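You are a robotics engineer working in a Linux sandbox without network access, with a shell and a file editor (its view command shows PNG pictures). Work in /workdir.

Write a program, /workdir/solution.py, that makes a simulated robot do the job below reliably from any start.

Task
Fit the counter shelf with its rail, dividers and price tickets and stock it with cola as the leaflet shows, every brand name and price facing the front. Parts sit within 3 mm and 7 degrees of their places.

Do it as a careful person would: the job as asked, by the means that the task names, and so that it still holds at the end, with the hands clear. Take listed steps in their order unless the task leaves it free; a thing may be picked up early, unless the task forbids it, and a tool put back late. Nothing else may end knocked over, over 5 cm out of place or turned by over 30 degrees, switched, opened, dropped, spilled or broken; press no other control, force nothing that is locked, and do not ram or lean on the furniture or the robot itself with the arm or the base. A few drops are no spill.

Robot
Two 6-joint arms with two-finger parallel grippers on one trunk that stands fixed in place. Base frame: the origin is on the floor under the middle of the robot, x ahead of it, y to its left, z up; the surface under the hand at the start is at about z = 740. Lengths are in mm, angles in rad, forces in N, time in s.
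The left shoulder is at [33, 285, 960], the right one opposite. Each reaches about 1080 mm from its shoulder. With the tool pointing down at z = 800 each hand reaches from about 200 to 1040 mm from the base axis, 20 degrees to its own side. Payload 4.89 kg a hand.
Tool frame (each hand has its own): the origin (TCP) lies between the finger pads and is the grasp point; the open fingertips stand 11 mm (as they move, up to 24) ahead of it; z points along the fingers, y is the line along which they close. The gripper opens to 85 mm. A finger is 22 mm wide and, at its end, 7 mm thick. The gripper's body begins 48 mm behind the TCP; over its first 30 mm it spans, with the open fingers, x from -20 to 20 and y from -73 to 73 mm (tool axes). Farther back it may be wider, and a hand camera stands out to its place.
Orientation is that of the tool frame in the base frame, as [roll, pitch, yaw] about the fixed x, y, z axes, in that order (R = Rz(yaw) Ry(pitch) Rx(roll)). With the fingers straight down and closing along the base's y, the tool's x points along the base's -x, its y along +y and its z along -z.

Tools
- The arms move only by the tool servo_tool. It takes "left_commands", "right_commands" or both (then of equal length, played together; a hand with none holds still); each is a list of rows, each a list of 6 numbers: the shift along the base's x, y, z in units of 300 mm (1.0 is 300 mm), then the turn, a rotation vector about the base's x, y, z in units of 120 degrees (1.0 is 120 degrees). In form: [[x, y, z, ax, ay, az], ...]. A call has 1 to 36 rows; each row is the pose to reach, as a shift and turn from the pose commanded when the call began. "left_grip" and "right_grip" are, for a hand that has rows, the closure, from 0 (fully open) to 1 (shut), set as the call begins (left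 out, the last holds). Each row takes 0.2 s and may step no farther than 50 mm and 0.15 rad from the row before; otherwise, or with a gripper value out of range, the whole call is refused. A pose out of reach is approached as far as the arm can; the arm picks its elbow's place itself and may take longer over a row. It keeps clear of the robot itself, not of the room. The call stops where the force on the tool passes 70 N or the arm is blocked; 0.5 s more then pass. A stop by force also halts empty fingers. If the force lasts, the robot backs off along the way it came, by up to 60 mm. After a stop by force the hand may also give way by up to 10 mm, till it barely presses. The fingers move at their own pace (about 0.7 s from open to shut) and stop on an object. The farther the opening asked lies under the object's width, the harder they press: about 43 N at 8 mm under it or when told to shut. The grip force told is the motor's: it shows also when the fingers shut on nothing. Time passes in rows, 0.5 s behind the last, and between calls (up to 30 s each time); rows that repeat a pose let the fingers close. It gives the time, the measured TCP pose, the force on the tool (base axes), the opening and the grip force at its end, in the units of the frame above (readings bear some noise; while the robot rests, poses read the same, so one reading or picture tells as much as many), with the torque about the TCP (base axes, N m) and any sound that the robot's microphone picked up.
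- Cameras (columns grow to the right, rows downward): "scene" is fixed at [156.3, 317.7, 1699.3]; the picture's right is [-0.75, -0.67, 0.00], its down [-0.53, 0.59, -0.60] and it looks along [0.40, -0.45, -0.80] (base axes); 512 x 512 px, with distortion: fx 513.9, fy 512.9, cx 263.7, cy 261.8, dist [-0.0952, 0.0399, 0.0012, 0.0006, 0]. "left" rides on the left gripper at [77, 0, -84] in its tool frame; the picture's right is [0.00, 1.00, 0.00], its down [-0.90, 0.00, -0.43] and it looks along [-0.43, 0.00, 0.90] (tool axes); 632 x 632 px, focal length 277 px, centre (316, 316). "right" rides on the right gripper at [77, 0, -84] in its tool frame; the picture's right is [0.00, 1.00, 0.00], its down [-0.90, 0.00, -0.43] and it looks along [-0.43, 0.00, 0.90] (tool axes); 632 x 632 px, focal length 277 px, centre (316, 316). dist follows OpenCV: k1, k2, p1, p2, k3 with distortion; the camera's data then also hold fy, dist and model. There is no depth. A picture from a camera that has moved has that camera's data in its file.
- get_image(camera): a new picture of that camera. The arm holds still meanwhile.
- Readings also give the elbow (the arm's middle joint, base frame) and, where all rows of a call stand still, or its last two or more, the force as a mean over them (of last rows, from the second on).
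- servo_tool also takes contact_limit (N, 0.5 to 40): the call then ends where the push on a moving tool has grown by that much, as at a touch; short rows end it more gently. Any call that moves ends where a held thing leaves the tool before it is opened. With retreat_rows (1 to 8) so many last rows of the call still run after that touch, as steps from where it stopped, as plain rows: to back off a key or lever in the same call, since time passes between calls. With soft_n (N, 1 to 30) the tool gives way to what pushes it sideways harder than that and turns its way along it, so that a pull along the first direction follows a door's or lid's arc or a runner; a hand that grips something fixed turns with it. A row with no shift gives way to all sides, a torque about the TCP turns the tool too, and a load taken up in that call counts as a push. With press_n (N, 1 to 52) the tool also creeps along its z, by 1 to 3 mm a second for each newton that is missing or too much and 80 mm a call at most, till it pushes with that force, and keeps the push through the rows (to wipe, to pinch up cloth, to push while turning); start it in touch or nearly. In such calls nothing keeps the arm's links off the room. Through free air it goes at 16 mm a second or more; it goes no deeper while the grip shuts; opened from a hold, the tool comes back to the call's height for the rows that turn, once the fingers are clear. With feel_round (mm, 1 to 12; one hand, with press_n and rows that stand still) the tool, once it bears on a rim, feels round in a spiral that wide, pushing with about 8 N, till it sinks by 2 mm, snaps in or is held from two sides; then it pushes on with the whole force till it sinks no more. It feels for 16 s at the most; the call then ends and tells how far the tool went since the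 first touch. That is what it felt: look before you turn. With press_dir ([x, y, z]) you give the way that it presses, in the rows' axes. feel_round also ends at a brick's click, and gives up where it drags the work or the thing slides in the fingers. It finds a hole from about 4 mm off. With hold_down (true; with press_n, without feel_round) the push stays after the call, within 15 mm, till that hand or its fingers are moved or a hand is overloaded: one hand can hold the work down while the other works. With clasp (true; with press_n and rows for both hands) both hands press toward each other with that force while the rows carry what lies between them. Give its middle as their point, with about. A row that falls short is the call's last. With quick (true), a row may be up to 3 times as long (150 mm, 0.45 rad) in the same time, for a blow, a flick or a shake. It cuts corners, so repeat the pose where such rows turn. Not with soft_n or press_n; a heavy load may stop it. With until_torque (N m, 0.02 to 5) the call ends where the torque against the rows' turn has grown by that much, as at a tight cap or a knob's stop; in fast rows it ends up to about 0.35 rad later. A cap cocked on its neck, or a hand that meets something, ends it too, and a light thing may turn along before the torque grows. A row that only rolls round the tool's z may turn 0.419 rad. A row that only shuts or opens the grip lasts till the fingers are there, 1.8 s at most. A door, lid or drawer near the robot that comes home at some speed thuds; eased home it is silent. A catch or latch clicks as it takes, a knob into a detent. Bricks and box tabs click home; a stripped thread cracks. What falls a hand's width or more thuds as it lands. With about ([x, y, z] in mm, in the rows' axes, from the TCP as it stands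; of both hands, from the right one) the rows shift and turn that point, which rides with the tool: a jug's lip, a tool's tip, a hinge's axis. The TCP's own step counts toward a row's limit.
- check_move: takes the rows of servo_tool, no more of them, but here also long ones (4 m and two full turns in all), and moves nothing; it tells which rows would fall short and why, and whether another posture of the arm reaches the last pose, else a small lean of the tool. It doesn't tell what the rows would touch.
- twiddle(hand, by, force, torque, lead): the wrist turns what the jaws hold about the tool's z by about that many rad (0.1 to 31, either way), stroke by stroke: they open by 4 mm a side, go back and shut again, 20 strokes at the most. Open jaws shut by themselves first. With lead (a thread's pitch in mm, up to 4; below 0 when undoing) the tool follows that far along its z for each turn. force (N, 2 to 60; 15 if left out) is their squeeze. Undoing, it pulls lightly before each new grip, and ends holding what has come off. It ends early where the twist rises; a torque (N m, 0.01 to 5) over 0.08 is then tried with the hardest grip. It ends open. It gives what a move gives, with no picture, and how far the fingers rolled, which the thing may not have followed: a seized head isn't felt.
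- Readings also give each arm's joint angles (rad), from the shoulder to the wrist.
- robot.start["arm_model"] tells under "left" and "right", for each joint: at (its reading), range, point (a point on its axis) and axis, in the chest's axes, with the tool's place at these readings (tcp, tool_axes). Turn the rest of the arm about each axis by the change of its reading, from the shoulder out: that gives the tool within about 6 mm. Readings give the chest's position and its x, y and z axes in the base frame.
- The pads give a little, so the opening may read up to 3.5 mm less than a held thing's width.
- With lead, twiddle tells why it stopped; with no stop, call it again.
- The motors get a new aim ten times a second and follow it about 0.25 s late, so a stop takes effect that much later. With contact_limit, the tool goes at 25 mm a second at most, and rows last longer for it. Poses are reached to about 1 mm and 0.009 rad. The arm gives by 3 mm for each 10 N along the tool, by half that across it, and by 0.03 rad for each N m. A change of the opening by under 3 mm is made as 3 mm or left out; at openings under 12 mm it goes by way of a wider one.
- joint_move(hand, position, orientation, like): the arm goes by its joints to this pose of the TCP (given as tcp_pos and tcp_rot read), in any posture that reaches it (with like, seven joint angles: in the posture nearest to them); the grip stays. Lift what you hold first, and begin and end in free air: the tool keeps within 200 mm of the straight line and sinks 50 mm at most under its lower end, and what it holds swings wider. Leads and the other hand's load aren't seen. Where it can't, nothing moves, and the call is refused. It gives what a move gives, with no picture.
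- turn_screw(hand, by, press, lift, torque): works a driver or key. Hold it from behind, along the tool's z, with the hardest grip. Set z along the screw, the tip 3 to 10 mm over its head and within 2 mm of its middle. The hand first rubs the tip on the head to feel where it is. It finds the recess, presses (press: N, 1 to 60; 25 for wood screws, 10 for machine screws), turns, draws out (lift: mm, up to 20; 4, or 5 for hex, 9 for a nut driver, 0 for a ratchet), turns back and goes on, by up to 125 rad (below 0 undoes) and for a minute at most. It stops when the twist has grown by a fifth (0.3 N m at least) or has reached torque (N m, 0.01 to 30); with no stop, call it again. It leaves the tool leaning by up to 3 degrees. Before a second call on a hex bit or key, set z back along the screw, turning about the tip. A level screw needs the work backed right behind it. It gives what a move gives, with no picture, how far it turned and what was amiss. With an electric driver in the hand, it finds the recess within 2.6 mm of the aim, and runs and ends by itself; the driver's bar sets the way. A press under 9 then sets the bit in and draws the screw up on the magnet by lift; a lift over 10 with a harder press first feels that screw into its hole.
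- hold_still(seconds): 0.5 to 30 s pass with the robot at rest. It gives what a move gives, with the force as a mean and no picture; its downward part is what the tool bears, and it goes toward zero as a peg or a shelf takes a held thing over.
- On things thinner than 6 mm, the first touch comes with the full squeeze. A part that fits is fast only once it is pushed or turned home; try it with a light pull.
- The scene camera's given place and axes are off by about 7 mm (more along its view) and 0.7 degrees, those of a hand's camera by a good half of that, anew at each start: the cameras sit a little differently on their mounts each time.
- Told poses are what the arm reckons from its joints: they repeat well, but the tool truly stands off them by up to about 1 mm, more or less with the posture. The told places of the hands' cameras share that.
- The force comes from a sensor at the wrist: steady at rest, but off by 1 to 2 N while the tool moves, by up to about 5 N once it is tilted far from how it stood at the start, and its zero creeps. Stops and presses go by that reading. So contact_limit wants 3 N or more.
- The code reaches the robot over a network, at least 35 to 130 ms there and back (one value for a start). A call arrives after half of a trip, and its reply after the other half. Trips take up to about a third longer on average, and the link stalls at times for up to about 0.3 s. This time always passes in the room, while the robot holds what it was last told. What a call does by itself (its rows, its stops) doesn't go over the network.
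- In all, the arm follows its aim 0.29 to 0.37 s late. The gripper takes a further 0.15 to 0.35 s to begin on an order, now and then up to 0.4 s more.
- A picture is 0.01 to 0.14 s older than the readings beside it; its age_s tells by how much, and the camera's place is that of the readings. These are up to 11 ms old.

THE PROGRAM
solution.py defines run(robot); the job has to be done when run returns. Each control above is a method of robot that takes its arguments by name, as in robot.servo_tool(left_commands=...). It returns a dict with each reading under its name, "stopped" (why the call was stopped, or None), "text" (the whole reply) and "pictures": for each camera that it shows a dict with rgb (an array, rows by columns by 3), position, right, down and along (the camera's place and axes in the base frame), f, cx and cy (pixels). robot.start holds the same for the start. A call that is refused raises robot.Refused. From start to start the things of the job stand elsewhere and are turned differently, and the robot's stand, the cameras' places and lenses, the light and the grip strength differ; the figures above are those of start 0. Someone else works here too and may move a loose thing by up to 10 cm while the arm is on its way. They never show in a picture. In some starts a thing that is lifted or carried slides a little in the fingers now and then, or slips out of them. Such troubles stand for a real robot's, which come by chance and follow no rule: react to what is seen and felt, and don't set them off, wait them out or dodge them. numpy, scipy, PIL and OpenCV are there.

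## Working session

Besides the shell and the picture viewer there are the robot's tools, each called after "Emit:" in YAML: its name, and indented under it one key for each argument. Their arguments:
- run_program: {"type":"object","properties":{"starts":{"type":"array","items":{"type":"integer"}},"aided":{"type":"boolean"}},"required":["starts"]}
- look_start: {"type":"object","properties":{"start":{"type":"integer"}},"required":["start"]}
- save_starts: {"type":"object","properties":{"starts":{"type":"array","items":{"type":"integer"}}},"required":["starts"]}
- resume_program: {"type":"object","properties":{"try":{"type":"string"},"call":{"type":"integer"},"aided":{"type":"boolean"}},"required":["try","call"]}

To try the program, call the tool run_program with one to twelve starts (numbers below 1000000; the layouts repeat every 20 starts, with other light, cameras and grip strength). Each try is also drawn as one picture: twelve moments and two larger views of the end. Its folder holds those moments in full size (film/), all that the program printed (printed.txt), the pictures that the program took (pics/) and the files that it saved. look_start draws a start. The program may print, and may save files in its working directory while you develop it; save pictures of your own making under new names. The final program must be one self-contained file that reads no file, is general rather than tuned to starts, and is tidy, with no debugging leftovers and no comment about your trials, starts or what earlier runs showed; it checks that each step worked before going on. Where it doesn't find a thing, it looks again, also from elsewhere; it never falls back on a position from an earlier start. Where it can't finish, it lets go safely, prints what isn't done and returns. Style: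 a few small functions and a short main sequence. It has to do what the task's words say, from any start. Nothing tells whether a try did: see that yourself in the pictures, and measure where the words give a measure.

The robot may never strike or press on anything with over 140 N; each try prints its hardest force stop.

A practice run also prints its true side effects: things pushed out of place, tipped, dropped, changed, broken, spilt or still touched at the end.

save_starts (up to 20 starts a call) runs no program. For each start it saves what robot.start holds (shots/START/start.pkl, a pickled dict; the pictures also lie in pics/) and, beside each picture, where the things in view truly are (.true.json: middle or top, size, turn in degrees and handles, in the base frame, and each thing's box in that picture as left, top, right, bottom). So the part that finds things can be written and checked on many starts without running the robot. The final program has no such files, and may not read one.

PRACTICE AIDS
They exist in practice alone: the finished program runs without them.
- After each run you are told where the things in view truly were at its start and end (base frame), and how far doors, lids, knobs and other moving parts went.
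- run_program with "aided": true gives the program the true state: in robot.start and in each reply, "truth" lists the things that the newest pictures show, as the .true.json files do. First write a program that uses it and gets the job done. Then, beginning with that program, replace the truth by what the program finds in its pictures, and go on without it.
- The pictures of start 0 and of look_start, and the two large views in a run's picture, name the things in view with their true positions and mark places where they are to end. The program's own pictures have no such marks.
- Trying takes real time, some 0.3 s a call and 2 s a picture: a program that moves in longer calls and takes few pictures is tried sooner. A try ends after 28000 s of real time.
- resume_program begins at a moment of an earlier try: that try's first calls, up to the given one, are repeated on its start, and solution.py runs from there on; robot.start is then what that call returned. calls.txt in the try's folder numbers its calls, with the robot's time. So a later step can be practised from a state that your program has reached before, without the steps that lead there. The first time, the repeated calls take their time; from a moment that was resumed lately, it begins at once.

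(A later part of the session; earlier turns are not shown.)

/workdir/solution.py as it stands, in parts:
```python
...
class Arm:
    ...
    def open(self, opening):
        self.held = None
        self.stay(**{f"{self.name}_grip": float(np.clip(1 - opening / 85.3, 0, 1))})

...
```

Emit:
run_program:
  starts: [200,203,205,208,209,210,213,215,216,217,218,219]

```text
start 200: the program ran to its end; ended at 1294 s after 887 calls; force stops 0; side effects: none; picture: runs/031_start200/film.png
truly, at the start (base frame, mm): front rail middle [469.0, -161.0, 770.0], turned -91.0 degrees; shelf divider middle [435.0, -68.0, 778.0], turned -91.0 degrees; shelf divider middle [431.0, -252.0, 778.0], turned -91.0 degrees; shelf divider middle [399.0, -60.0, 778.0], turned -91.0 degrees; yellow price ticket middle [394.0, -300.0, 773.0], turned -91.0 degrees; green price ticket middle [396.0, -205.0, 773.0], turned -91.0 degrees; small cola bottle middle [830.0, 89.0, 838.0], turned -47.0 degrees; small cola bottle middle [653.0, 291.0, 838.0], turned -5.0 degrees; small cola bottle middle [662.0, 146.0, 838.0], turned 72.0 degrees; small cola bottle middle [555.0, 102.0, 838.0], turned 8.0 degrees; slim cola can middle [596.0, -453.0, 807.0], turned 164.0 degrees; slim cola can middle [677.0, -598.0, 807.0], turned -122.0 degrees; slim cola can middle [742.0, -407.0, 807.0], turned 18.0 degrees; slim cola can middle [446.0, -584.0, 807.0], turned -39.0 degrees; counter shelf middle [627.0, -150.0, 790.0], turned -90.0 degrees; slotted block middle [433.0, -160.0, 750.0], turned -91.0 degrees
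truly, at the end (base frame, mm): front rail middle [582.0, -150.0, 792.0], turned -90.0 degrees; shelf divider middle [648.0, -64.0, 800.0], turned -180.0 degrees; shelf divider middle [649.0, -150.0, 800.0], turned 180.0 degrees; shelf divider middle [648.0, -236.0, 800.0], turned -180.0 degrees; yellow price ticket middle [548.0, -64.0, 771.0], turned -90.0 degrees; green price ticket middle [548.0, -236.0, 771.0], turned -90.0 degrees; small cola bottle middle [619.0, -108.0, 868.0], turned -89.0 degrees; small cola bottle middle [619.0, -21.0, 868.0], turned -91.0 degrees; small cola bottle middle [678.0, -22.0, 868.0], turned -90.0 degrees; small cola bottle middle [678.0, -108.0, 868.0], turned -89.0 degrees; slim cola can middle [678.0, -279.0, 837.0], turned -89.0 degrees; slim cola can middle [618.0, -193.0, 837.0], turned -89.0 degrees; slim cola can middle [677.0, -194.0, 837.0], turned -89.0 degrees; slim cola can middle [618.0, -280.0, 837.0], turned -90.0 degrees
Looking again: the can slipped out.
Looking again: the bottle slipped out.
The shelf is fitted and stocked.

start 203: the program ran to its end; ended at 999 s after 761 calls; force stops 0; side effects: none; picture: runs/031_start203/film.png
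truly, at the start (base frame, mm): front rail middle [539.0, -160.0, 770.0], turned -86.0 degrees; shelf divider middle [497.0, -70.0, 778.0], turned -86.0 degrees; shelf divider middle [510.0, -254.0, 778.0], turned -86.0 degrees; shelf divider middle [460.0, -65.0, 778.0], turned -86.0 degrees; yellow price ticket middle [477.0, -304.0, 773.0], turned -86.0 degrees; green price ticket middle [470.0, -210.0, 773.0], turned -86.0 degrees; small cola bottle middle [874.0, 142.0, 838.0], turned 135.0 degrees; small cola bottle middle [832.0, 240.0, 838.0], turned -39.0 degrees; small cola bottle middle [846.0, 364.0, 838.0], turned -3.0 degrees; small cola bottle middle [565.0, 388.0, 838.0], turned 89.0 degrees; slim cola can middle [523.0, -402.0, 807.0], turned 136.0 degrees; slim cola can middle [777.0, -476.0, 807.0], turned 162.0 degrees; slim cola can middle [842.0, -252.0, 807.0], turned -122.0 degrees; slim cola can middle [730.0, -291.0, 807.0], turned -109.0 degrees; slotted block middle [503.0, -162.0, 750.0], turned -86.0 degrees; counter shelf middle [677.0, -50.0, 790.0], turned -90.0 degrees
truly, at the end (base frame, mm): front rail middle [632.0, -49.0, 792.0], turned -90.0 degrees; shelf divider middle [698.0, 36.0, 800.0], turned 0.0 degrees; shelf divider middle [698.0, -136.0, 800.0], turned -180.0 degrees; shelf divider middle [698.0, -50.0, 800.0], turned 180.0 degrees; yellow price ticket middle [598.0, 36.0, 771.0], turned -90.0 degrees; green price ticket middle [598.0, -136.0, 771.0], turned -90.0 degrees; small cola bottle middle [728.0, -7.0, 868.0], turned -90.0 degrees; small cola bottle middle [727.0, 80.0, 868.0], turned -91.0 degrees; small cola bottle middle [668.0, 79.0, 868.0], turned -90.0 degrees; small cola bottle middle [668.0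, -7.0, 868.0], turned -89.0 degrees; slim cola can middle [667.0, -94.0, 837.0], turned -89.0 degrees; slim cola can middle [667.0, -178.0, 837.0], turned -89.0 degrees; slim cola can middle [727.0, -92.0, 837.0], turned -88.0 degrees; slim cola can middle [727.0, -178.0, 837.0], turned -89.0 degrees
The shelf is fitted and stocked.

start 205: the program ran to its end; ended at 1075 s after 768 calls; force stops 0; side effects: none; picture: runs/031_start205/film.png
truly, at the start (base frame, mm): front rail middle [398.0, 6.0, 770.0], turned -88.0 degrees; shelf divider middle [358.0, 97.0, 778.0], turned -88.0 degrees; shelf divider middle [366.0, -87.0, 778.0], turned -88.0 degrees; shelf divider middle [322.0, 103.0, 778.0], turned -88.0 degrees; yellow price ticket middle [332.0, -136.0, 773.0], turned -88.0 degrees; green price ticket middle [328.0, -42.0, 773.0], turned -88.0 degrees; small cola bottle middle [716.0, -71.0, 838.0], turned 115.0 degrees; small cola bottle middle [516.0, 279.0, 838.0], turned 109.0 degrees; small cola bottle middle [710.0, 42.0, 838.0], turned -44.0 degrees; small cola bottle middle [411.0, 344.0, 838.0], turned 43.0 degrees; slim cola can middle [681.0, -521.0, 807.0], turned 87.0 degrees; slim cola can middle [597.0, -314.0, 807.0], turned 88.0 degrees; slim cola can middle [330.0, -248.0, 807.0], turned -129.0 degrees; slim cola can middle [476.0, -426.0, 807.0], turned -25.0 degrees; counter shelf middle [527.0, -50.0, 790.0], turned -90.0 degrees; leaflet middle [879.0, -83.0, 873.0], turned -88.0 degrees
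truly, at the end (base frame, mm): front rail middle [482.0, -50.0, 792.0], turned -90.0 degrees; shelf divider middle [548.0, 36.0, 800.0], turned 0.0 degrees; shelf divider middle [549.0, -50.0, 800.0], turned -180.0 degrees; shelf divider middle [548.0, -136.0, 800.0], turned 180.0 degrees; yellow price ticket middle [448.0, 36.0, 771.0], turned -90.0 degrees; green price ticket middle [448.0, -136.0, 771.0], turned -90.0 degrees; small cola bottle middle [578.0, 79.0, 868.0], turned -89.0 degrees; small cola bottle middle [517.0, -5.0, 868.0], turned -88.0 degrees; small cola bottle middle [578.0, -7.0, 868.0], turned -89.0 degrees; small cola bottle middle [518.0, 80.0, 868.0], turned -89.0 degrees; slim cola can middle [517.0, -180.0, 837.0], turned -90.0 degrees; slim cola can middle [576.0, -94.0, 837.0], turned -89.0 degrees; slim cola can middle [577.0, -180.0, 837.0], turned -89.0 degrees; slim cola can middle [517.0, -94.0, 837.0], turned -89.0 degrees
The shelf is fitted and stocked.

start 208: the program ran to its end; ended at 1043 s after 748 calls; force stops 0; side effects: none; picture: runs/031_start208/film.png
truly, at the start (base frame, mm): front rail middle [536.0, 50.0, 770.0], turned -90.0 degrees; shelf divider middle [500.0, 142.0, 778.0], turned -90.0 degrees; shelf divider middle [500.0, -42.0, 778.0], turned -90.0 degrees; shelf divider middle [464.0, 150.0, 778.0], turned -90.0 degrees; yellow price ticket middle [464.0, -90.0, 773.0], turned -90.0 degrees; green price ticket middle [464.0, 5.0, 773.0], turned -90.0 degrees; small cola bottle middle [519.0, 317.0, 838.0], turned -140.0 degrees; small cola bottle middle [653.0, 364.0, 838.0], turned -37.0 degrees; small cola bottle middle [828.0, -43.0, 838.0], turned -145.0 degrees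; small cola bottle middle [593.0, 516.0, 838.0], turned 129.0 degrees; slim cola can middle [588.0, -225.0, 807.0], turned -79.0 degrees; slim cola can middle [715.0, -342.0, 807.0], turned 87.0 degrees; slim cola can middle [808.0, -181.0, 807.0], turned -8.0 degrees; slim cola can middle [479.0, -309.0, 807.0], turned 74.0 degrees; slotted block middle [500.0, 50.0, 750.0], turned -90.0 degrees; counter shelf middle [677.0, 50.0, 790.0], turned -90.0 degrees
truly, at the end (base frame, mm): front rail middle [632.0, 50.0, 792.0], turned -90.0 degrees; shelf divider middle [698.0, 136.0, 800.0], turned 0.0 degrees; shelf divider middle [698.0, 50.0, 800.0], turned 0.0 degrees; shelf divider middle [698.0, -36.0, 800.0], turned 180.0 degrees; yellow price ticket middle [598.0, 136.0, 771.0], turned -90.0 degrees; green price ticket middle [598.0, -36.0, 771.0], turned -90.0 degrees; small cola bottle middle [667.0, 92.0, 868.0], turned -90.0 degrees; small cola bottle middle [728.0, 91.0, 868.0], turned -90.0 degrees; small cola bottle middle [728.0, 179.0, 868.0], turned -89.0 degrees; small cola bottle middle [667.0, 177.0, 868.0], turned -91.0 degrees; slim cola can middle [727.0, -79.0, 837.0], turned -88.0 degrees; slim cola can middle [668.0, 8.0, 837.0], turned -88.0 degrees; slim cola can middle [727.0, 7.0, 837.0], turned -89.0 degrees; slim cola can middle [667.0, -79.0, 837.0], turned -90.0 degrees
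The shelf is fitted and stocked.

start 209: the program ran to its end; ended at 1105 s after 748 calls; force stops 0; side effects: none; picture: runs/031_start209/film.png
truly, at the start (base frame, mm): front rail middle [469.0, -103.0, 770.0], turned -91.0 degrees; shelf divider middle [434.0, -10.0, 778.0], turned -91.0 degrees; shelf divider middle [432.0, -194.0, 778.0], turned -91.0 degrees; shelf divider middle [398.0, -2.0, 778.0], turned -91.0 degrees; yellow price ticket middle [395.0, -242.0, 773.0], turned -91.0 degrees; green price ticket middle [396.0, -147.0, 773.0], turned -91.0 degrees; small cola bottle middle [800.0, 129.0, 838.0], turned 71.0 degrees; small cola bottle middle [421.0, 134.0, 838.0], turned 21.0 degrees; small cola bottle middle [501.0, 254.0, 838.0], turned 93.0 degrees; small cola bottle middle [770.0, 44.0, 838.0], turned 89.0 degrees; slim cola can middle [675.0, -340.0, 807.0], turned -171.0 degrees; slim cola can middle [861.0, -337.0, 807.0], turned 108.0 degrees; slim cola can middle [772.0, -277.0, 807.0], turned -21.0 degrees; slim cola can middle [672.0, -520.0, 807.0], turned -69.0 degrees; counter shelf middle [627.0, -100.0, 790.0], turned -90.0 degrees; slotted block middle [433.0, -102.0, 750.0], turned -91.0 degrees
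truly, at the end (base frame, mm): front rail middle [582.0, -99.0, 792.0], turned -90.0 degrees; shelf divider middle [648.0, -14.0, 800.0], turned -180.0 degrees; shelf divider middle [648.0, -100.0, 800.0], turned -180.0 degrees; shelf divider middle [648.0, -186.0, 800.0], turned 0.0 degrees; yellow price ticket middle [548.0, -14.0, 771.0], turned -90.0 degrees; green price ticket middle [548.0, -186.0, 771.0], turned -90.0 degrees; small cola bottle middle [677.0, 29.0, 868.0], turned -91.0 degrees; small cola bottle middle [618.0, -57.0, 868.0], turned -90.0 degrees; small cola bottle middle [618.0, 29.0, 868.0], turned -90.0 degrees; small cola bottle middle [678.0, -57.0, 868.0], turned -90.0 degrees; slim cola can middle [678.0, -229.0, 837.0], turned -89.0 degrees; slim cola can middle [617.0, -143.0, 837.0], turned -89.0 degrees; slim cola can middle [677.0, -143.0, 837.0], turned -89.0 degrees; slim cola can middle [618.0, -230.0, 837.0], turned -89.0 degrees
The shelf is fitted and stocked.

start 210: the program ran to its end; ended at 982 s after 770 calls; force stops 0; side effects: none; picture: runs/031_start210/film.png
truly, at the start (base frame, mm): front rail middle [514.0, -15.0, 770.0], turned -91.0 degrees; shelf divider middle [479.0, 78.0, 778.0], turned -91.0 degrees; shelf divider middle [476.0, -106.0, 778.0], turned -91.0 degrees; shelf divider middle [444.0, 86.0, 778.0], turned -91.0 degrees; yellow price ticket middle [440.0, -154.0, 773.0], turned -91.0 degrees; green price ticket middle [441.0, -59.0, 773.0], turned -91.0 degrees; small cola bottle middle [838.0, 195.0, 838.0], turned -36.0 degrees; small cola bottle middle [892.0, 325.0, 838.0], turned 173.0 degrees; small cola bottle middle [441.0, 255.0, 838.0], turned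 15.0 degrees; small cola bottle middle [566.0, 340.0, 838.0], turned 67.0 degrees; slim cola can middle [719.0, -490.0, 807.0], turned 129.0 degrees; slim cola can middle [575.0, -318.0, 807.0], turned 174.0 degrees; slim cola can middle [488.0, -317.0, 807.0], turned -138.0 degrees; slim cola can middle [722.0, -261.0, 807.0], turned 160.0 degrees; slotted block middle [478.0, -14.0, 750.0], turned -91.0 degrees; counter shelf middle [677.0, 0.0, 790.0], turned -90.0 degrees
truly, at the end (base frame, mm): front rail middle [632.0, 1.0, 792.0], turned -90.0 degrees; shelf divider middle [697.0, 86.0, 800.0], turned 0.0 degrees; shelf divider middle [698.0, 0.0, 800.0], turned -180.0 degrees; shelf divider middle [698.0, -86.0, 800.0], turned -180.0 degrees; yellow price ticket middle [598.0, 87.0, 771.0], turned -90.0 degrees; green price ticket middle [598.0, -86.0, 771.0], turned -90.0 degrees; small cola bottle middle [728.0, 42.0, 868.0], turned -90.0 degrees; small cola bottle middle [728.0, 129.0, 868.0], turned -90.0 degrees; small cola bottle middle [668.0, 44.0, 868.0], turned -90.0 degrees; small cola bottle middle [668.0, 130.0, 868.0], turned -89.0 degrees; slim cola can middle [668.0, -129.0, 837.0], turned -90.0 degrees; slim cola can middle [729.0, -129.0, 837.0], turned -90.0 degrees; slim cola can middle [668.0, -43.0, 837.0], turned -90.0 degrees; slim cola can middle [728.0, -43.0, 837.0], turned -90.0 degrees
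The shelf is fitted and stocked.

start 213: the program ran to its end; ended at 1087 s after 759 calls; force stops 0; side effects: none; picture: runs/031_start213/film.png
truly, at the start (base frame, mm): front rail middle [436.0, -5.0, 770.0], turned -93.0 degrees; shelf divider middle [404.0, 88.0, 778.0], turned -93.0 degrees; shelf divider middle [395.0, -95.0, 778.0], turned -93.0 degrees; shelf divider middle [369.0, 98.0, 778.0], turned -93.0 degrees; yellow price ticket middle [357.0, -141.0, 773.0], turned -93.0 degrees; green price ticket middle [362.0, -47.0, 773.0], turned -93.0 degrees; small cola bottle middle [732.0, 184.0, 838.0], turned 57.0 degrees; small cola bottle middle [641.0, 384.0, 838.0], turned 102.0 degrees; small cola bottle middle [427.0, 269.0, 838.0], turned 4.0 degrees; small cola bottle middle [554.0, 420.0, 838.0], turned 89.0 degrees; slim cola can middle [722.0, -294.0, 807.0], turned 41.0 degrees; slim cola can middle [410.0, -343.0, 807.0], turned -7.0 degrees; slim cola can middle [592.0, -270.0, 807.0], turned -155.0 degrees; slim cola can middle [412.0, -236.0, 807.0], turned -73.0 degrees; counter shelf middle [577.0, 0.0, 790.0], turned -90.0 degrees; slotted block middle [400.0, -3.0, 750.0], turned -93.0 degrees
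truly, at the end (base frame, mm): front rail middle [532.0, 1.0, 792.0], turned -90.0 degrees; shelf divider middle [598.0, 86.0, 800.0], turned 0.0 degrees; shelf divider middle [598.0, 0.0, 800.0], turned 180.0 degrees; shelf divider middle [598.0, -86.0, 800.0], turned -180.0 degrees; yellow price ticket middle [498.0, 86.0, 771.0], turned -90.0 degrees; green price ticket middle [498.0, -86.0, 771.0], turned -90.0 degrees; small cola bottle middle [628.0, 43.0, 868.0], turned -89.0 degrees; small cola bottle middle [568.0, 43.0, 868.0], turned -90.0 degrees; small cola bottle middle [628.0, 129.0, 868.0], turned -89.0 degrees; small cola bottle middle [567.0, 129.0, 868.0], turned -90.0 degrees; slim cola can middle [627.0, -130.0, 837.0], turned -90.0 degrees; slim cola can middle [567.0, -130.0, 837.0], turned -90.0 degrees; slim cola can middle [627.0, -44.0, 837.0], turned -89.0 degrees; slim cola can middle [567.0, -43.0, 837.0], turned -89.0 degrees
The shelf is fitted and stocked.

start 215: the program ran to its end; ended at 991 s after 751 calls; force stops 0; side effects: none; picture: runs/031_start215/film.png
truly, at the start (base frame, mm): front rail middle [486.0, 94.0, 770.0], turned -82.0 degrees; shelf divider middle [438.0, 180.0, 778.0], turned -82.0 degrees; shelf divider middle [463.0, -2.0, 778.0], turned -82.0 degrees; shelf divider middle [401.0, 183.0, 778.0], turned -82.0 degrees; yellow price ticket middle [434.0, -54.0, 773.0], turned -82.0 degrees; green price ticket middle [421.0, 40.0, 773.0], turned -82.0 degrees; small cola bottle middle [795.0, 134.0, 838.0], turned -90.0 degrees; small cola bottle middle [777.0, 310.0, 838.0], turned 52.0 degrees; small cola bottle middle [659.0, 502.0, 838.0], turned 95.0 degrees; small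 cola bottle middle [440.0, 421.0, 838.0], turned 81.0 degrees; slim cola can middle [752.0, -188.0, 807.0], turned -17.0 degrees; slim cola can middle [453.0, -352.0, 807.0], turned 178.0 degrees; slim cola can middle [637.0, -195.0, 807.0], turned -82.0 degrees; slim cola can middle [777.0, -78.0, 807.0], turned 51.0 degrees; slotted block middle [451.0, 89.0, 750.0], turned -82.0 degrees; counter shelf middle [627.0, 50.0, 790.0], turned -90.0 degrees
truly, at the end (base frame, mm): front rail middle [582.0, 50.0, 792.0], turned -90.0 degrees; shelf divider middle [648.0, 136.0, 800.0], turned 0.0 degrees; shelf divider middle [648.0, 50.0, 800.0], turned 0.0 degrees; shelf divider middle [648.0, -36.0, 800.0], turned 0.0 degrees; yellow price ticket middle [548.0, 136.0, 771.0], turned -90.0 degrees; green price ticket middle [548.0, -36.0, 771.0], turned -90.0 degrees; small cola bottle middle [678.0, 93.0, 868.0], turned -90.0 degrees; small cola bottle middle [678.0, 178.0, 868.0], turned -91.0 degrees; small cola bottle middle [618.0, 178.0, 868.0], turned -91.0 degrees; small cola bottle middle [618.0, 93.0, 868.0], turned -90.0 degrees; slim cola can middle [617.0, 8.0, 837.0], turned -88.0 degrees; slim cola can middle [617.0, -79.0, 837.0], turned -88.0 degrees; slim cola can middle [678.0, -79.0, 837.0], turned -88.0 degrees; slim cola can middle [677.0, 8.0, 837.0], turned -90.0 degrees
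The shelf is fitted and stocked.

start 216: the program ran to its end; ended at 1090 s after 783 calls; force stops 0; side effects: none; picture: runs/031_start216/film.png
truly, at the start (base frame, mm): front rail middle [594.0, -15.0, 770.0], turned -87.0 degrees; shelf divider middle [554.0, 75.0, 778.0], turned -87.0 degrees; shelf divider middle [563.0, -109.0, 778.0], turned -87.0 degrees; shelf divider middle [517.0, 81.0, 778.0], turned -87.0 degrees; yellow price ticket middle [530.0, -158.0, 773.0], turned -87.0 degrees; green price ticket middle [525.0, -63.0, 773.0], turned -87.0 degrees; small cola bottle middle [583.0, 259.0, 838.0], turned -107.0 degrees; small cola bottle middle [689.0, 242.0, 838.0], turned 58.0 degrees; small cola bottle middle [941.0, 206.0, 838.0], turned 178.0 degrees; small cola bottle middle [797.0, 408.0, 838.0], turned 17.0 degrees; slim cola can middle [653.0, -281.0, 807.0], turned -96.0 degrees; slim cola can middle [843.0, -296.0, 807.0], turned -17.0 degrees; slim cola can middle [720.0, -371.0, 807.0], turned 118.0 degrees; slim cola can middle [580.0, -375.0, 807.0], turned 76.0 degrees; slotted block middle [558.0, -17.0, 750.0], turned -87.0 degrees; counter shelf middle [727.0, 0.0, 790.0], turned -90.0 degrees
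truly, at the end (base frame, mm): front rail middle [682.0, 1.0, 792.0], turned -90.0 degrees; shelf divider middle [748.0, 86.0, 800.0], turned 0.0 degrees; shelf divider middle [748.0, 0.0, 800.0], turned 0.0 degrees; shelf divider middle [747.0, -86.0, 800.0], turned -180.0 degrees; yellow price ticket middle [648.0, 86.0, 771.0], turned -90.0 degrees; green price ticket middle [648.0, -86.0, 771.0], turned -90.0 degrees; small cola bottle middle [719.0, 43.0, 868.0], turned -90.0 degrees; small cola bottle middle [778.0, 43.0, 868.0], turned -90.0 degrees; small cola bottle middle [778.0, 130.0, 868.0], turned -90.0 degrees; small cola bottle middle [717.0, 129.0, 868.0], turned -91.0 degrees; slim cola can middle [776.0, -129.0, 837.0], turned -89.0 degrees; slim cola can middle [777.0, -42.0, 837.0], turned -89.0 degrees; slim cola can middle [717.0, -42.0, 837.0], turned -88.0 degrees; slim cola can middle [718.0, -128.0, 837.0], turned -88.0 degrees
Looking again: the yellow ticket does not go down.
The shelf is fitted and stocked.

start 217: the program ran to its end; ended at 1425 s after 997 calls; force stops 0; side effects: none; picture: runs/031_start217/film.png
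truly, at the start (base frame, mm): front rail middle [538.0, -119.0, 770.0], turned -90.0 degrees; shelf divider middle [502.0, -27.0, 778.0], turned -90.0 degrees; shelf divider middle [502.0, -211.0, 778.0], turned -90.0 degrees; shelf divider middle [466.0, -19.0, 778.0], turned -90.0 degrees; yellow price ticket middle [466.0, -259.0, 773.0], turned -90.0 degrees; green price ticket middle [466.0, -164.0, 773.0], turned -90.0 degrees; small cola bottle middle [716.0, 366.0, 838.0], turned -33.0 degrees; small cola bottle middle [902.0, 162.0, 838.0], turned 75.0 degrees; small cola bottle middle [506.0, 166.0, 838.0], turned -8.0 degrees; small cola bottle middle [710.0, 239.0, 838.0], turned -106.0 degrees; slim cola can middle [840.0, -122.0, 807.0], turned -39.0 degrees; slim cola can middle [771.0, -406.0, 807.0], turned 62.0 degrees; slim cola can middle [639.0, -440.0, 807.0], turned 19.0 degrees; slim cola can middle [517.0, -474.0, 807.0], turned 81.0 degrees; slotted block middle [502.0, -119.0, 750.0], turned -90.0 degrees; counter shelf middle [677.0, -100.0, 790.0], turned -90.0 degrees
truly, at the end (base frame, mm): front rail middle [632.0, -99.0, 792.0], turned -90.0 degrees; shelf divider middle [697.0, -14.0, 800.0], turned 0.0 degrees; shelf divider middle [698.0, -100.0, 800.0], turned 0.0 degrees; shelf divider middle [698.0, -186.0, 800.0], turned 180.0 degrees; yellow price ticket middle [598.0, -14.0, 771.0], turned -90.0 degrees; green price ticket middle [598.0, -186.0, 771.0], turned -90.0 degrees; small cola bottle middle [668.0, 28.0, 868.0], turned -89.0 degrees; small cola bottle middle [727.0, -56.0, 868.0], turned -88.0 degrees; small cola bottle middle [668.0, -56.0, 868.0], turned -90.0 degrees; small cola bottle middle [729.0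, 29.0, 868.0], turned -90.0 degrees; slim cola can middle [726.0, -143.0, 837.0], turned -90.0 degrees; slim cola can middle [726.0, -229.0, 837.0], turned -89.0 degrees; slim cola can middle [666.0, -143.0, 837.0], turned -92.0 degrees; slim cola can middle [666.0, -228.0, 837.0], turned -94.0 degrees
Looking again: the can slipped out.
Looking again: the can slipped out.
Looking again: the can slipped out.
The shelf is fitted and stocked.

start 218: the program ran to its end; ended at 1039 s after 763 calls; force stops 0; side effects: none; picture: runs/031_start218/film.png
truly, at the start (base frame, mm): front rail middle [527.0, 2.0, 770.0], turned -89.0 degrees; shelf divider middle [490.0, 94.0, 778.0], turned -89.0 degrees; shelf divider middle [492.0, -90.0, 778.0], turned -89.0 degrees; shelf divider middle [454.0, 101.0, 778.0], turned -89.0 degrees; yellow price ticket middle [457.0, -139.0, 773.0], turned -89.0 degrees; green price ticket middle [456.0, -44.0, 773.0], turned -89.0 degrees; small cola bottle middle [843.0, 330.0, 838.0], turned 62.0 degrees; small cola bottle middle [550.0, 290.0, 838.0], turned 65.0 degrees; small cola bottle middle [843.0, 210.0, 838.0], turned 155.0 degrees; small cola bottle middle [665.0, 431.0, 838.0], turned -157.0 degrees; slim cola can middle [853.0, -112.0, 807.0], turned 49.0 degrees; slim cola can middle [616.0, -258.0, 807.0], turned 127.0 degrees; slim cola can middle [571.0, -362.0, 807.0], turned -66.0 degrees; slim cola can middle [824.0, -238.0, 807.0], turned 17.0 degrees; counter shelf middle [677.0, 0.0, 790.0], turned -90.0 degrees; slotted block middle [491.0, 2.0, 750.0], turned -89.0 degrees
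truly, at the end (base frame, mm): front rail middle [632.0, 1.0, 792.0], turned -90.0 degrees; shelf divider middle [699.0, 86.0, 800.0], turned 0.0 degrees; shelf divider middle [698.0, 0.0, 800.0], turned 180.0 degrees; shelf divider middle [698.0, -86.0, 800.0], turned -180.0 degrees; yellow price ticket middle [598.0, 86.0, 771.0], turned -90.0 degrees; green price ticket middle [598.0, -86.0, 771.0], turned -90.0 degrees; small cola bottle middle [728.0, 129.0, 868.0], turned -90.0 degrees; small cola bottle middle [669.0, 44.0, 868.0], turned -90.0 degrees; small cola bottle middle [728.0, 44.0, 868.0], turned -90.0 degrees; small cola bottle middle [669.0, 130.0, 868.0], turned -90.0 degrees; slim cola can middle [728.0, -43.0, 837.0], turned -90.0 degrees; slim cola can middle [667.0, -43.0, 837.0], turned -89.0 degrees; slim cola can middle [667.0, -128.0, 837.0], turned -90.0 degrees; slim cola can middle [727.0, -129.0, 837.0], turned -90.0 degrees
The shelf is fitted and stocked.

start 219: the program ran to its end; ended at 923 s after 737 calls; force stops 0; side effects: none; picture: runs/031_start219/film.png
truly, at the start (base frame, mm): front rail middle [448.0, 49.0, 770.0], turned -89.0 degrees; shelf divider middle [410.0, 140.0, 778.0], turned -89.0 degrees; shelf divider middle [414.0, -44.0, 778.0], turned -89.0 degrees; shelf divider middle [374.0, 147.0, 778.0], turned -89.0 degrees; yellow price ticket middle [379.0, -93.0, 773.0], turned -89.0 degrees; green price ticket middle [377.0, 2.0, 773.0], turned -89.0 degrees; small cola bottle middle [649.0, 350.0, 838.0], turned -94.0 degrees; small cola bottle middle [623.0, 526.0, 838.0], turned 83.0 degrees; small cola bottle middle [772.0, 236.0, 838.0], turned -90.0 degrees; small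 cola bottle middle [499.0, 402.0, 838.0], turned -46.0 degrees; slim cola can middle [406.0, -264.0, 807.0], turned -102.0 degrees; slim cola can middle [559.0, -334.0, 807.0], turned 87.0 degrees; slim cola can middle [455.0, -185.0, 807.0], turned -75.0 degrees; slim cola can middle [424.0, -375.0, 807.0], turned -110.0 degrees; counter shelf middle [577.0, 50.0, 790.0], turned -90.0 degrees; slotted block middle [412.0, 48.0, 750.0], turned -89.0 degrees
truly, at the end (base frame, mm): front rail middle [532.0, 51.0, 792.0], turned -90.0 degrees; shelf divider middle [598.0, 136.0, 800.0], turned 0.0 degrees; shelf divider middle [598.0, 50.0, 800.0], turned 0.0 degrees; shelf divider middle [598.0, -36.0, 800.0], turned 180.0 degrees; yellow price ticket middle [498.0, 136.0, 771.0], turned -90.0 degrees; green price ticket middle [498.0, -36.0, 771.0], turned -90.0 degrees; small cola bottle middle [627.0, 179.0, 868.0], turned -90.0 degrees; small cola bottle middle [568.0, 181.0, 868.0], turned -89.0 degrees; small cola bottle middle [628.0, 94.0, 868.0], turned -89.0 degrees; small cola bottle middle [568.0, 94.0, 868.0], turned -90.0 degrees; slim cola can middle [567.0, 8.0, 837.0], turned -88.0 degrees; slim cola can middle [627.0, -79.0, 837.0], turned -88.0 degrees; slim cola can middle [626.0, 7.0, 837.0], turned -89.0 degrees; slim cola can middle [567.0, -79.0, 837.0], turned -89.0 degrees
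The shelf is fitted and stocked.
```

```bash
cd /workdir; cmp solution.py runs/031_start219/solution.py && echo "same as last run"; wc -l solution.py; grep -n -E "open\(['\"]|pickle|imread|imwrite|truth|_log|TODO|start [0-9]|import " solution.py; grep -n "print(" solution.py; grep -n "#" solution.py | cut -c1-150; python - <<'EOF'
import ast,re
s=open('solution.py').read(); t=ast.parse(s)
names={n.name for n in ast.walk(t) if isinstance(n,(ast.FunctionDef,ast.ClassDef))}|{x.id for n in t.body if isinstance(n,ast.Assign) for g in n.targets for x in ast.walk(g) if isinstance(x,ast.Name)}
print('unused:',[n for n in names if len(re.findall(r'\b'+n+r'\b',s))<2])
import glob,cv2,numpy as np
ims=[]
for r in ('217','200','216'):
    f=sorted(glob.glob(f'runs/031_start{r}/pics/*.png'),key=lambda p:int(p.split('/')[-1].split('_')[0]))[-4]
    ims.append(cv2.imread(f)[::-1,::-1][150:520,90:520])
cv2.imwrite('pics/end.png',cv2.resize(np.hstack(ims),None,fx=1.25,fy=1.25,interpolation=cv2.INTER_CUBIC))
EOF
```

```text
same as last run
1561 solution.py
8:from collections import namedtuple
9:from contextlib import suppress
10:from copy import copy
11:from functools import lru_cache
12:from itertools import islice, product
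14:import cv2
15:import numpy as np
16:from numpy.linalg import inv
17:from scipy.spatial import cKDTree
18:from scipy.spatial.distance import cdist
19:from scipy.spatial.transform import Rotation
1557:            print(f"Looking again: {trouble}.")
1561:    print("Not done: " + ", ".join(undone) if undone else "The shelf is fitted and stocked.")
22:LEVELS = np.array([0, 6, 8, 20, 30])  # the table, the ticket pockets, the rack's slots and top, the shelf's floor
24:SLIDE = 28  # how far a thing may slide down in the fingers and still be held
37:# ---------------------------------------------------------------- poses
85:# ---------------------------------------------------------------- shapes
198:# ---------------------------------------------------------------- the things of the job
199:# Each has z up and its front towards -x when it is in its place.
230:# A can as it is, and turned over; then its outline fits a little shifted.
233:# Light patches of a product's label: from and to (degrees from the front), foot, top, slant, brightness.
241:# Points on a surface, and how bright each is if the thing is turned by each of the turns.
273:# A grip: how the hand is turned from straight down, the points pinched, how far the fingertips go past
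274:# them, the pitches allowed, the width there, how much wider the fingers open and how much narrower
275:# they shut, and a cost against plainer grips.
303:# The first grip of each kind is the usual one; the others are for things that have fallen.
331:# The leaflet's steps: what goes where, from the middle of the shelf's footprint on the table.
339:# How well a fit agrees with the pictures: below FAINT the thing is not there, above CLEAR it surely is.
350:# ---------------------------------------------------------------- seeing
351:# A tint is log(red / green) + j log(blue / green); a hue is its angle, span and least strength.
357:# The ways in which a fit may move a thing: the error expected along and about three axes.
595:# ---------------------------------------------------------------- moving
830:# ---------------------------------------------------------------- the job
832:# A move; halt is where the thing is measured before it goes down, and way is how the tool gets there.
834:STEPS, TRIES = 64, 12  # in all, and for one place
835:ASIDE = SLIDE + 15  # how high over the table a thing is brought in
836:REACH = np.array([(200, -750), (1150, 650)])  # where the shelf is looked for
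837:WORK_SPACE = np.array([(-270, -700), (490, 700)])  # round the shelf: where things are looked for and the arms stay
941:# ---------------------------------------------------------------- finding the things
1210:# ---------------------------------------------------------------- choosing a move
1327:# ---------------------------------------------------------------- making a move
unused: ['run']
```

View /workdir/pics/end.png

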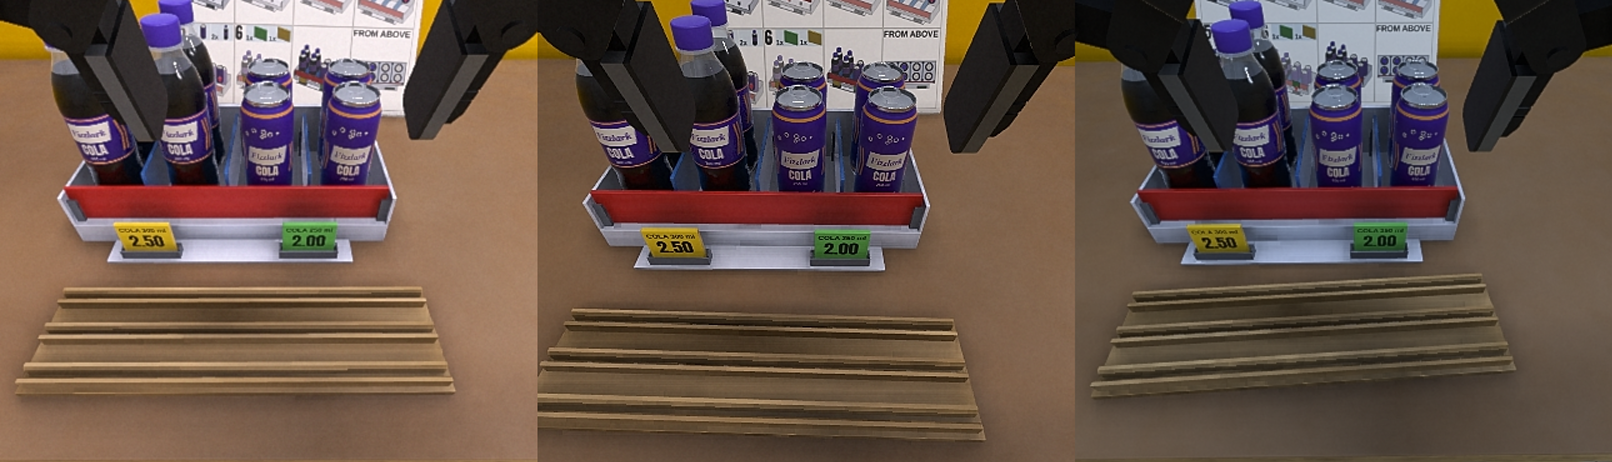

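```bash
cd /workdir && wc -l solution.py && python3 -c "import ast;ast.parse(open('solution.py').read());print('parses')" && cat dev/p[1-5]_*.py | cmp - solution.py && echo same_as_build; ls /tmp/bak31; [ -f /tmp/bak31/solution.py ] && cmp /tmp/bak31/solution.py solution.py && echo same_as_backup; grep -nE "open\(|pickle|truth|imwrite|imread|np\.load|np\.save" solution.py; ls; ls -t runs 2>/dev/null | head -15
```

```text
1561 solution.py
parses
same_as_build
p1_geom.py
p2_models.py
p3_vision.py
p4_arm.py
p5_job.py
720:    def open(self, opening):
725:        self.open(grasp.width - grasp.squeeze)
1176:        arm.open(85)
1335:    arm.open(grasp.width + grasp.spare)
1356:    arm.open(arm.grasp.width + arm.grasp.spare)
1471:            arm.open(0)
1515:                arm.open(min(85, arm.opening + 20))
1518:            arm.open(85)
all.txt
dev
pics
runs
shots
solution.py
start0
031_start217
031_start200
031_start208
031_start209
031_start205
031_start218
031_start216
031_start213
031_start215
031_start203
031_start210
031_start219
030_start125
030_start120
030_start149
```

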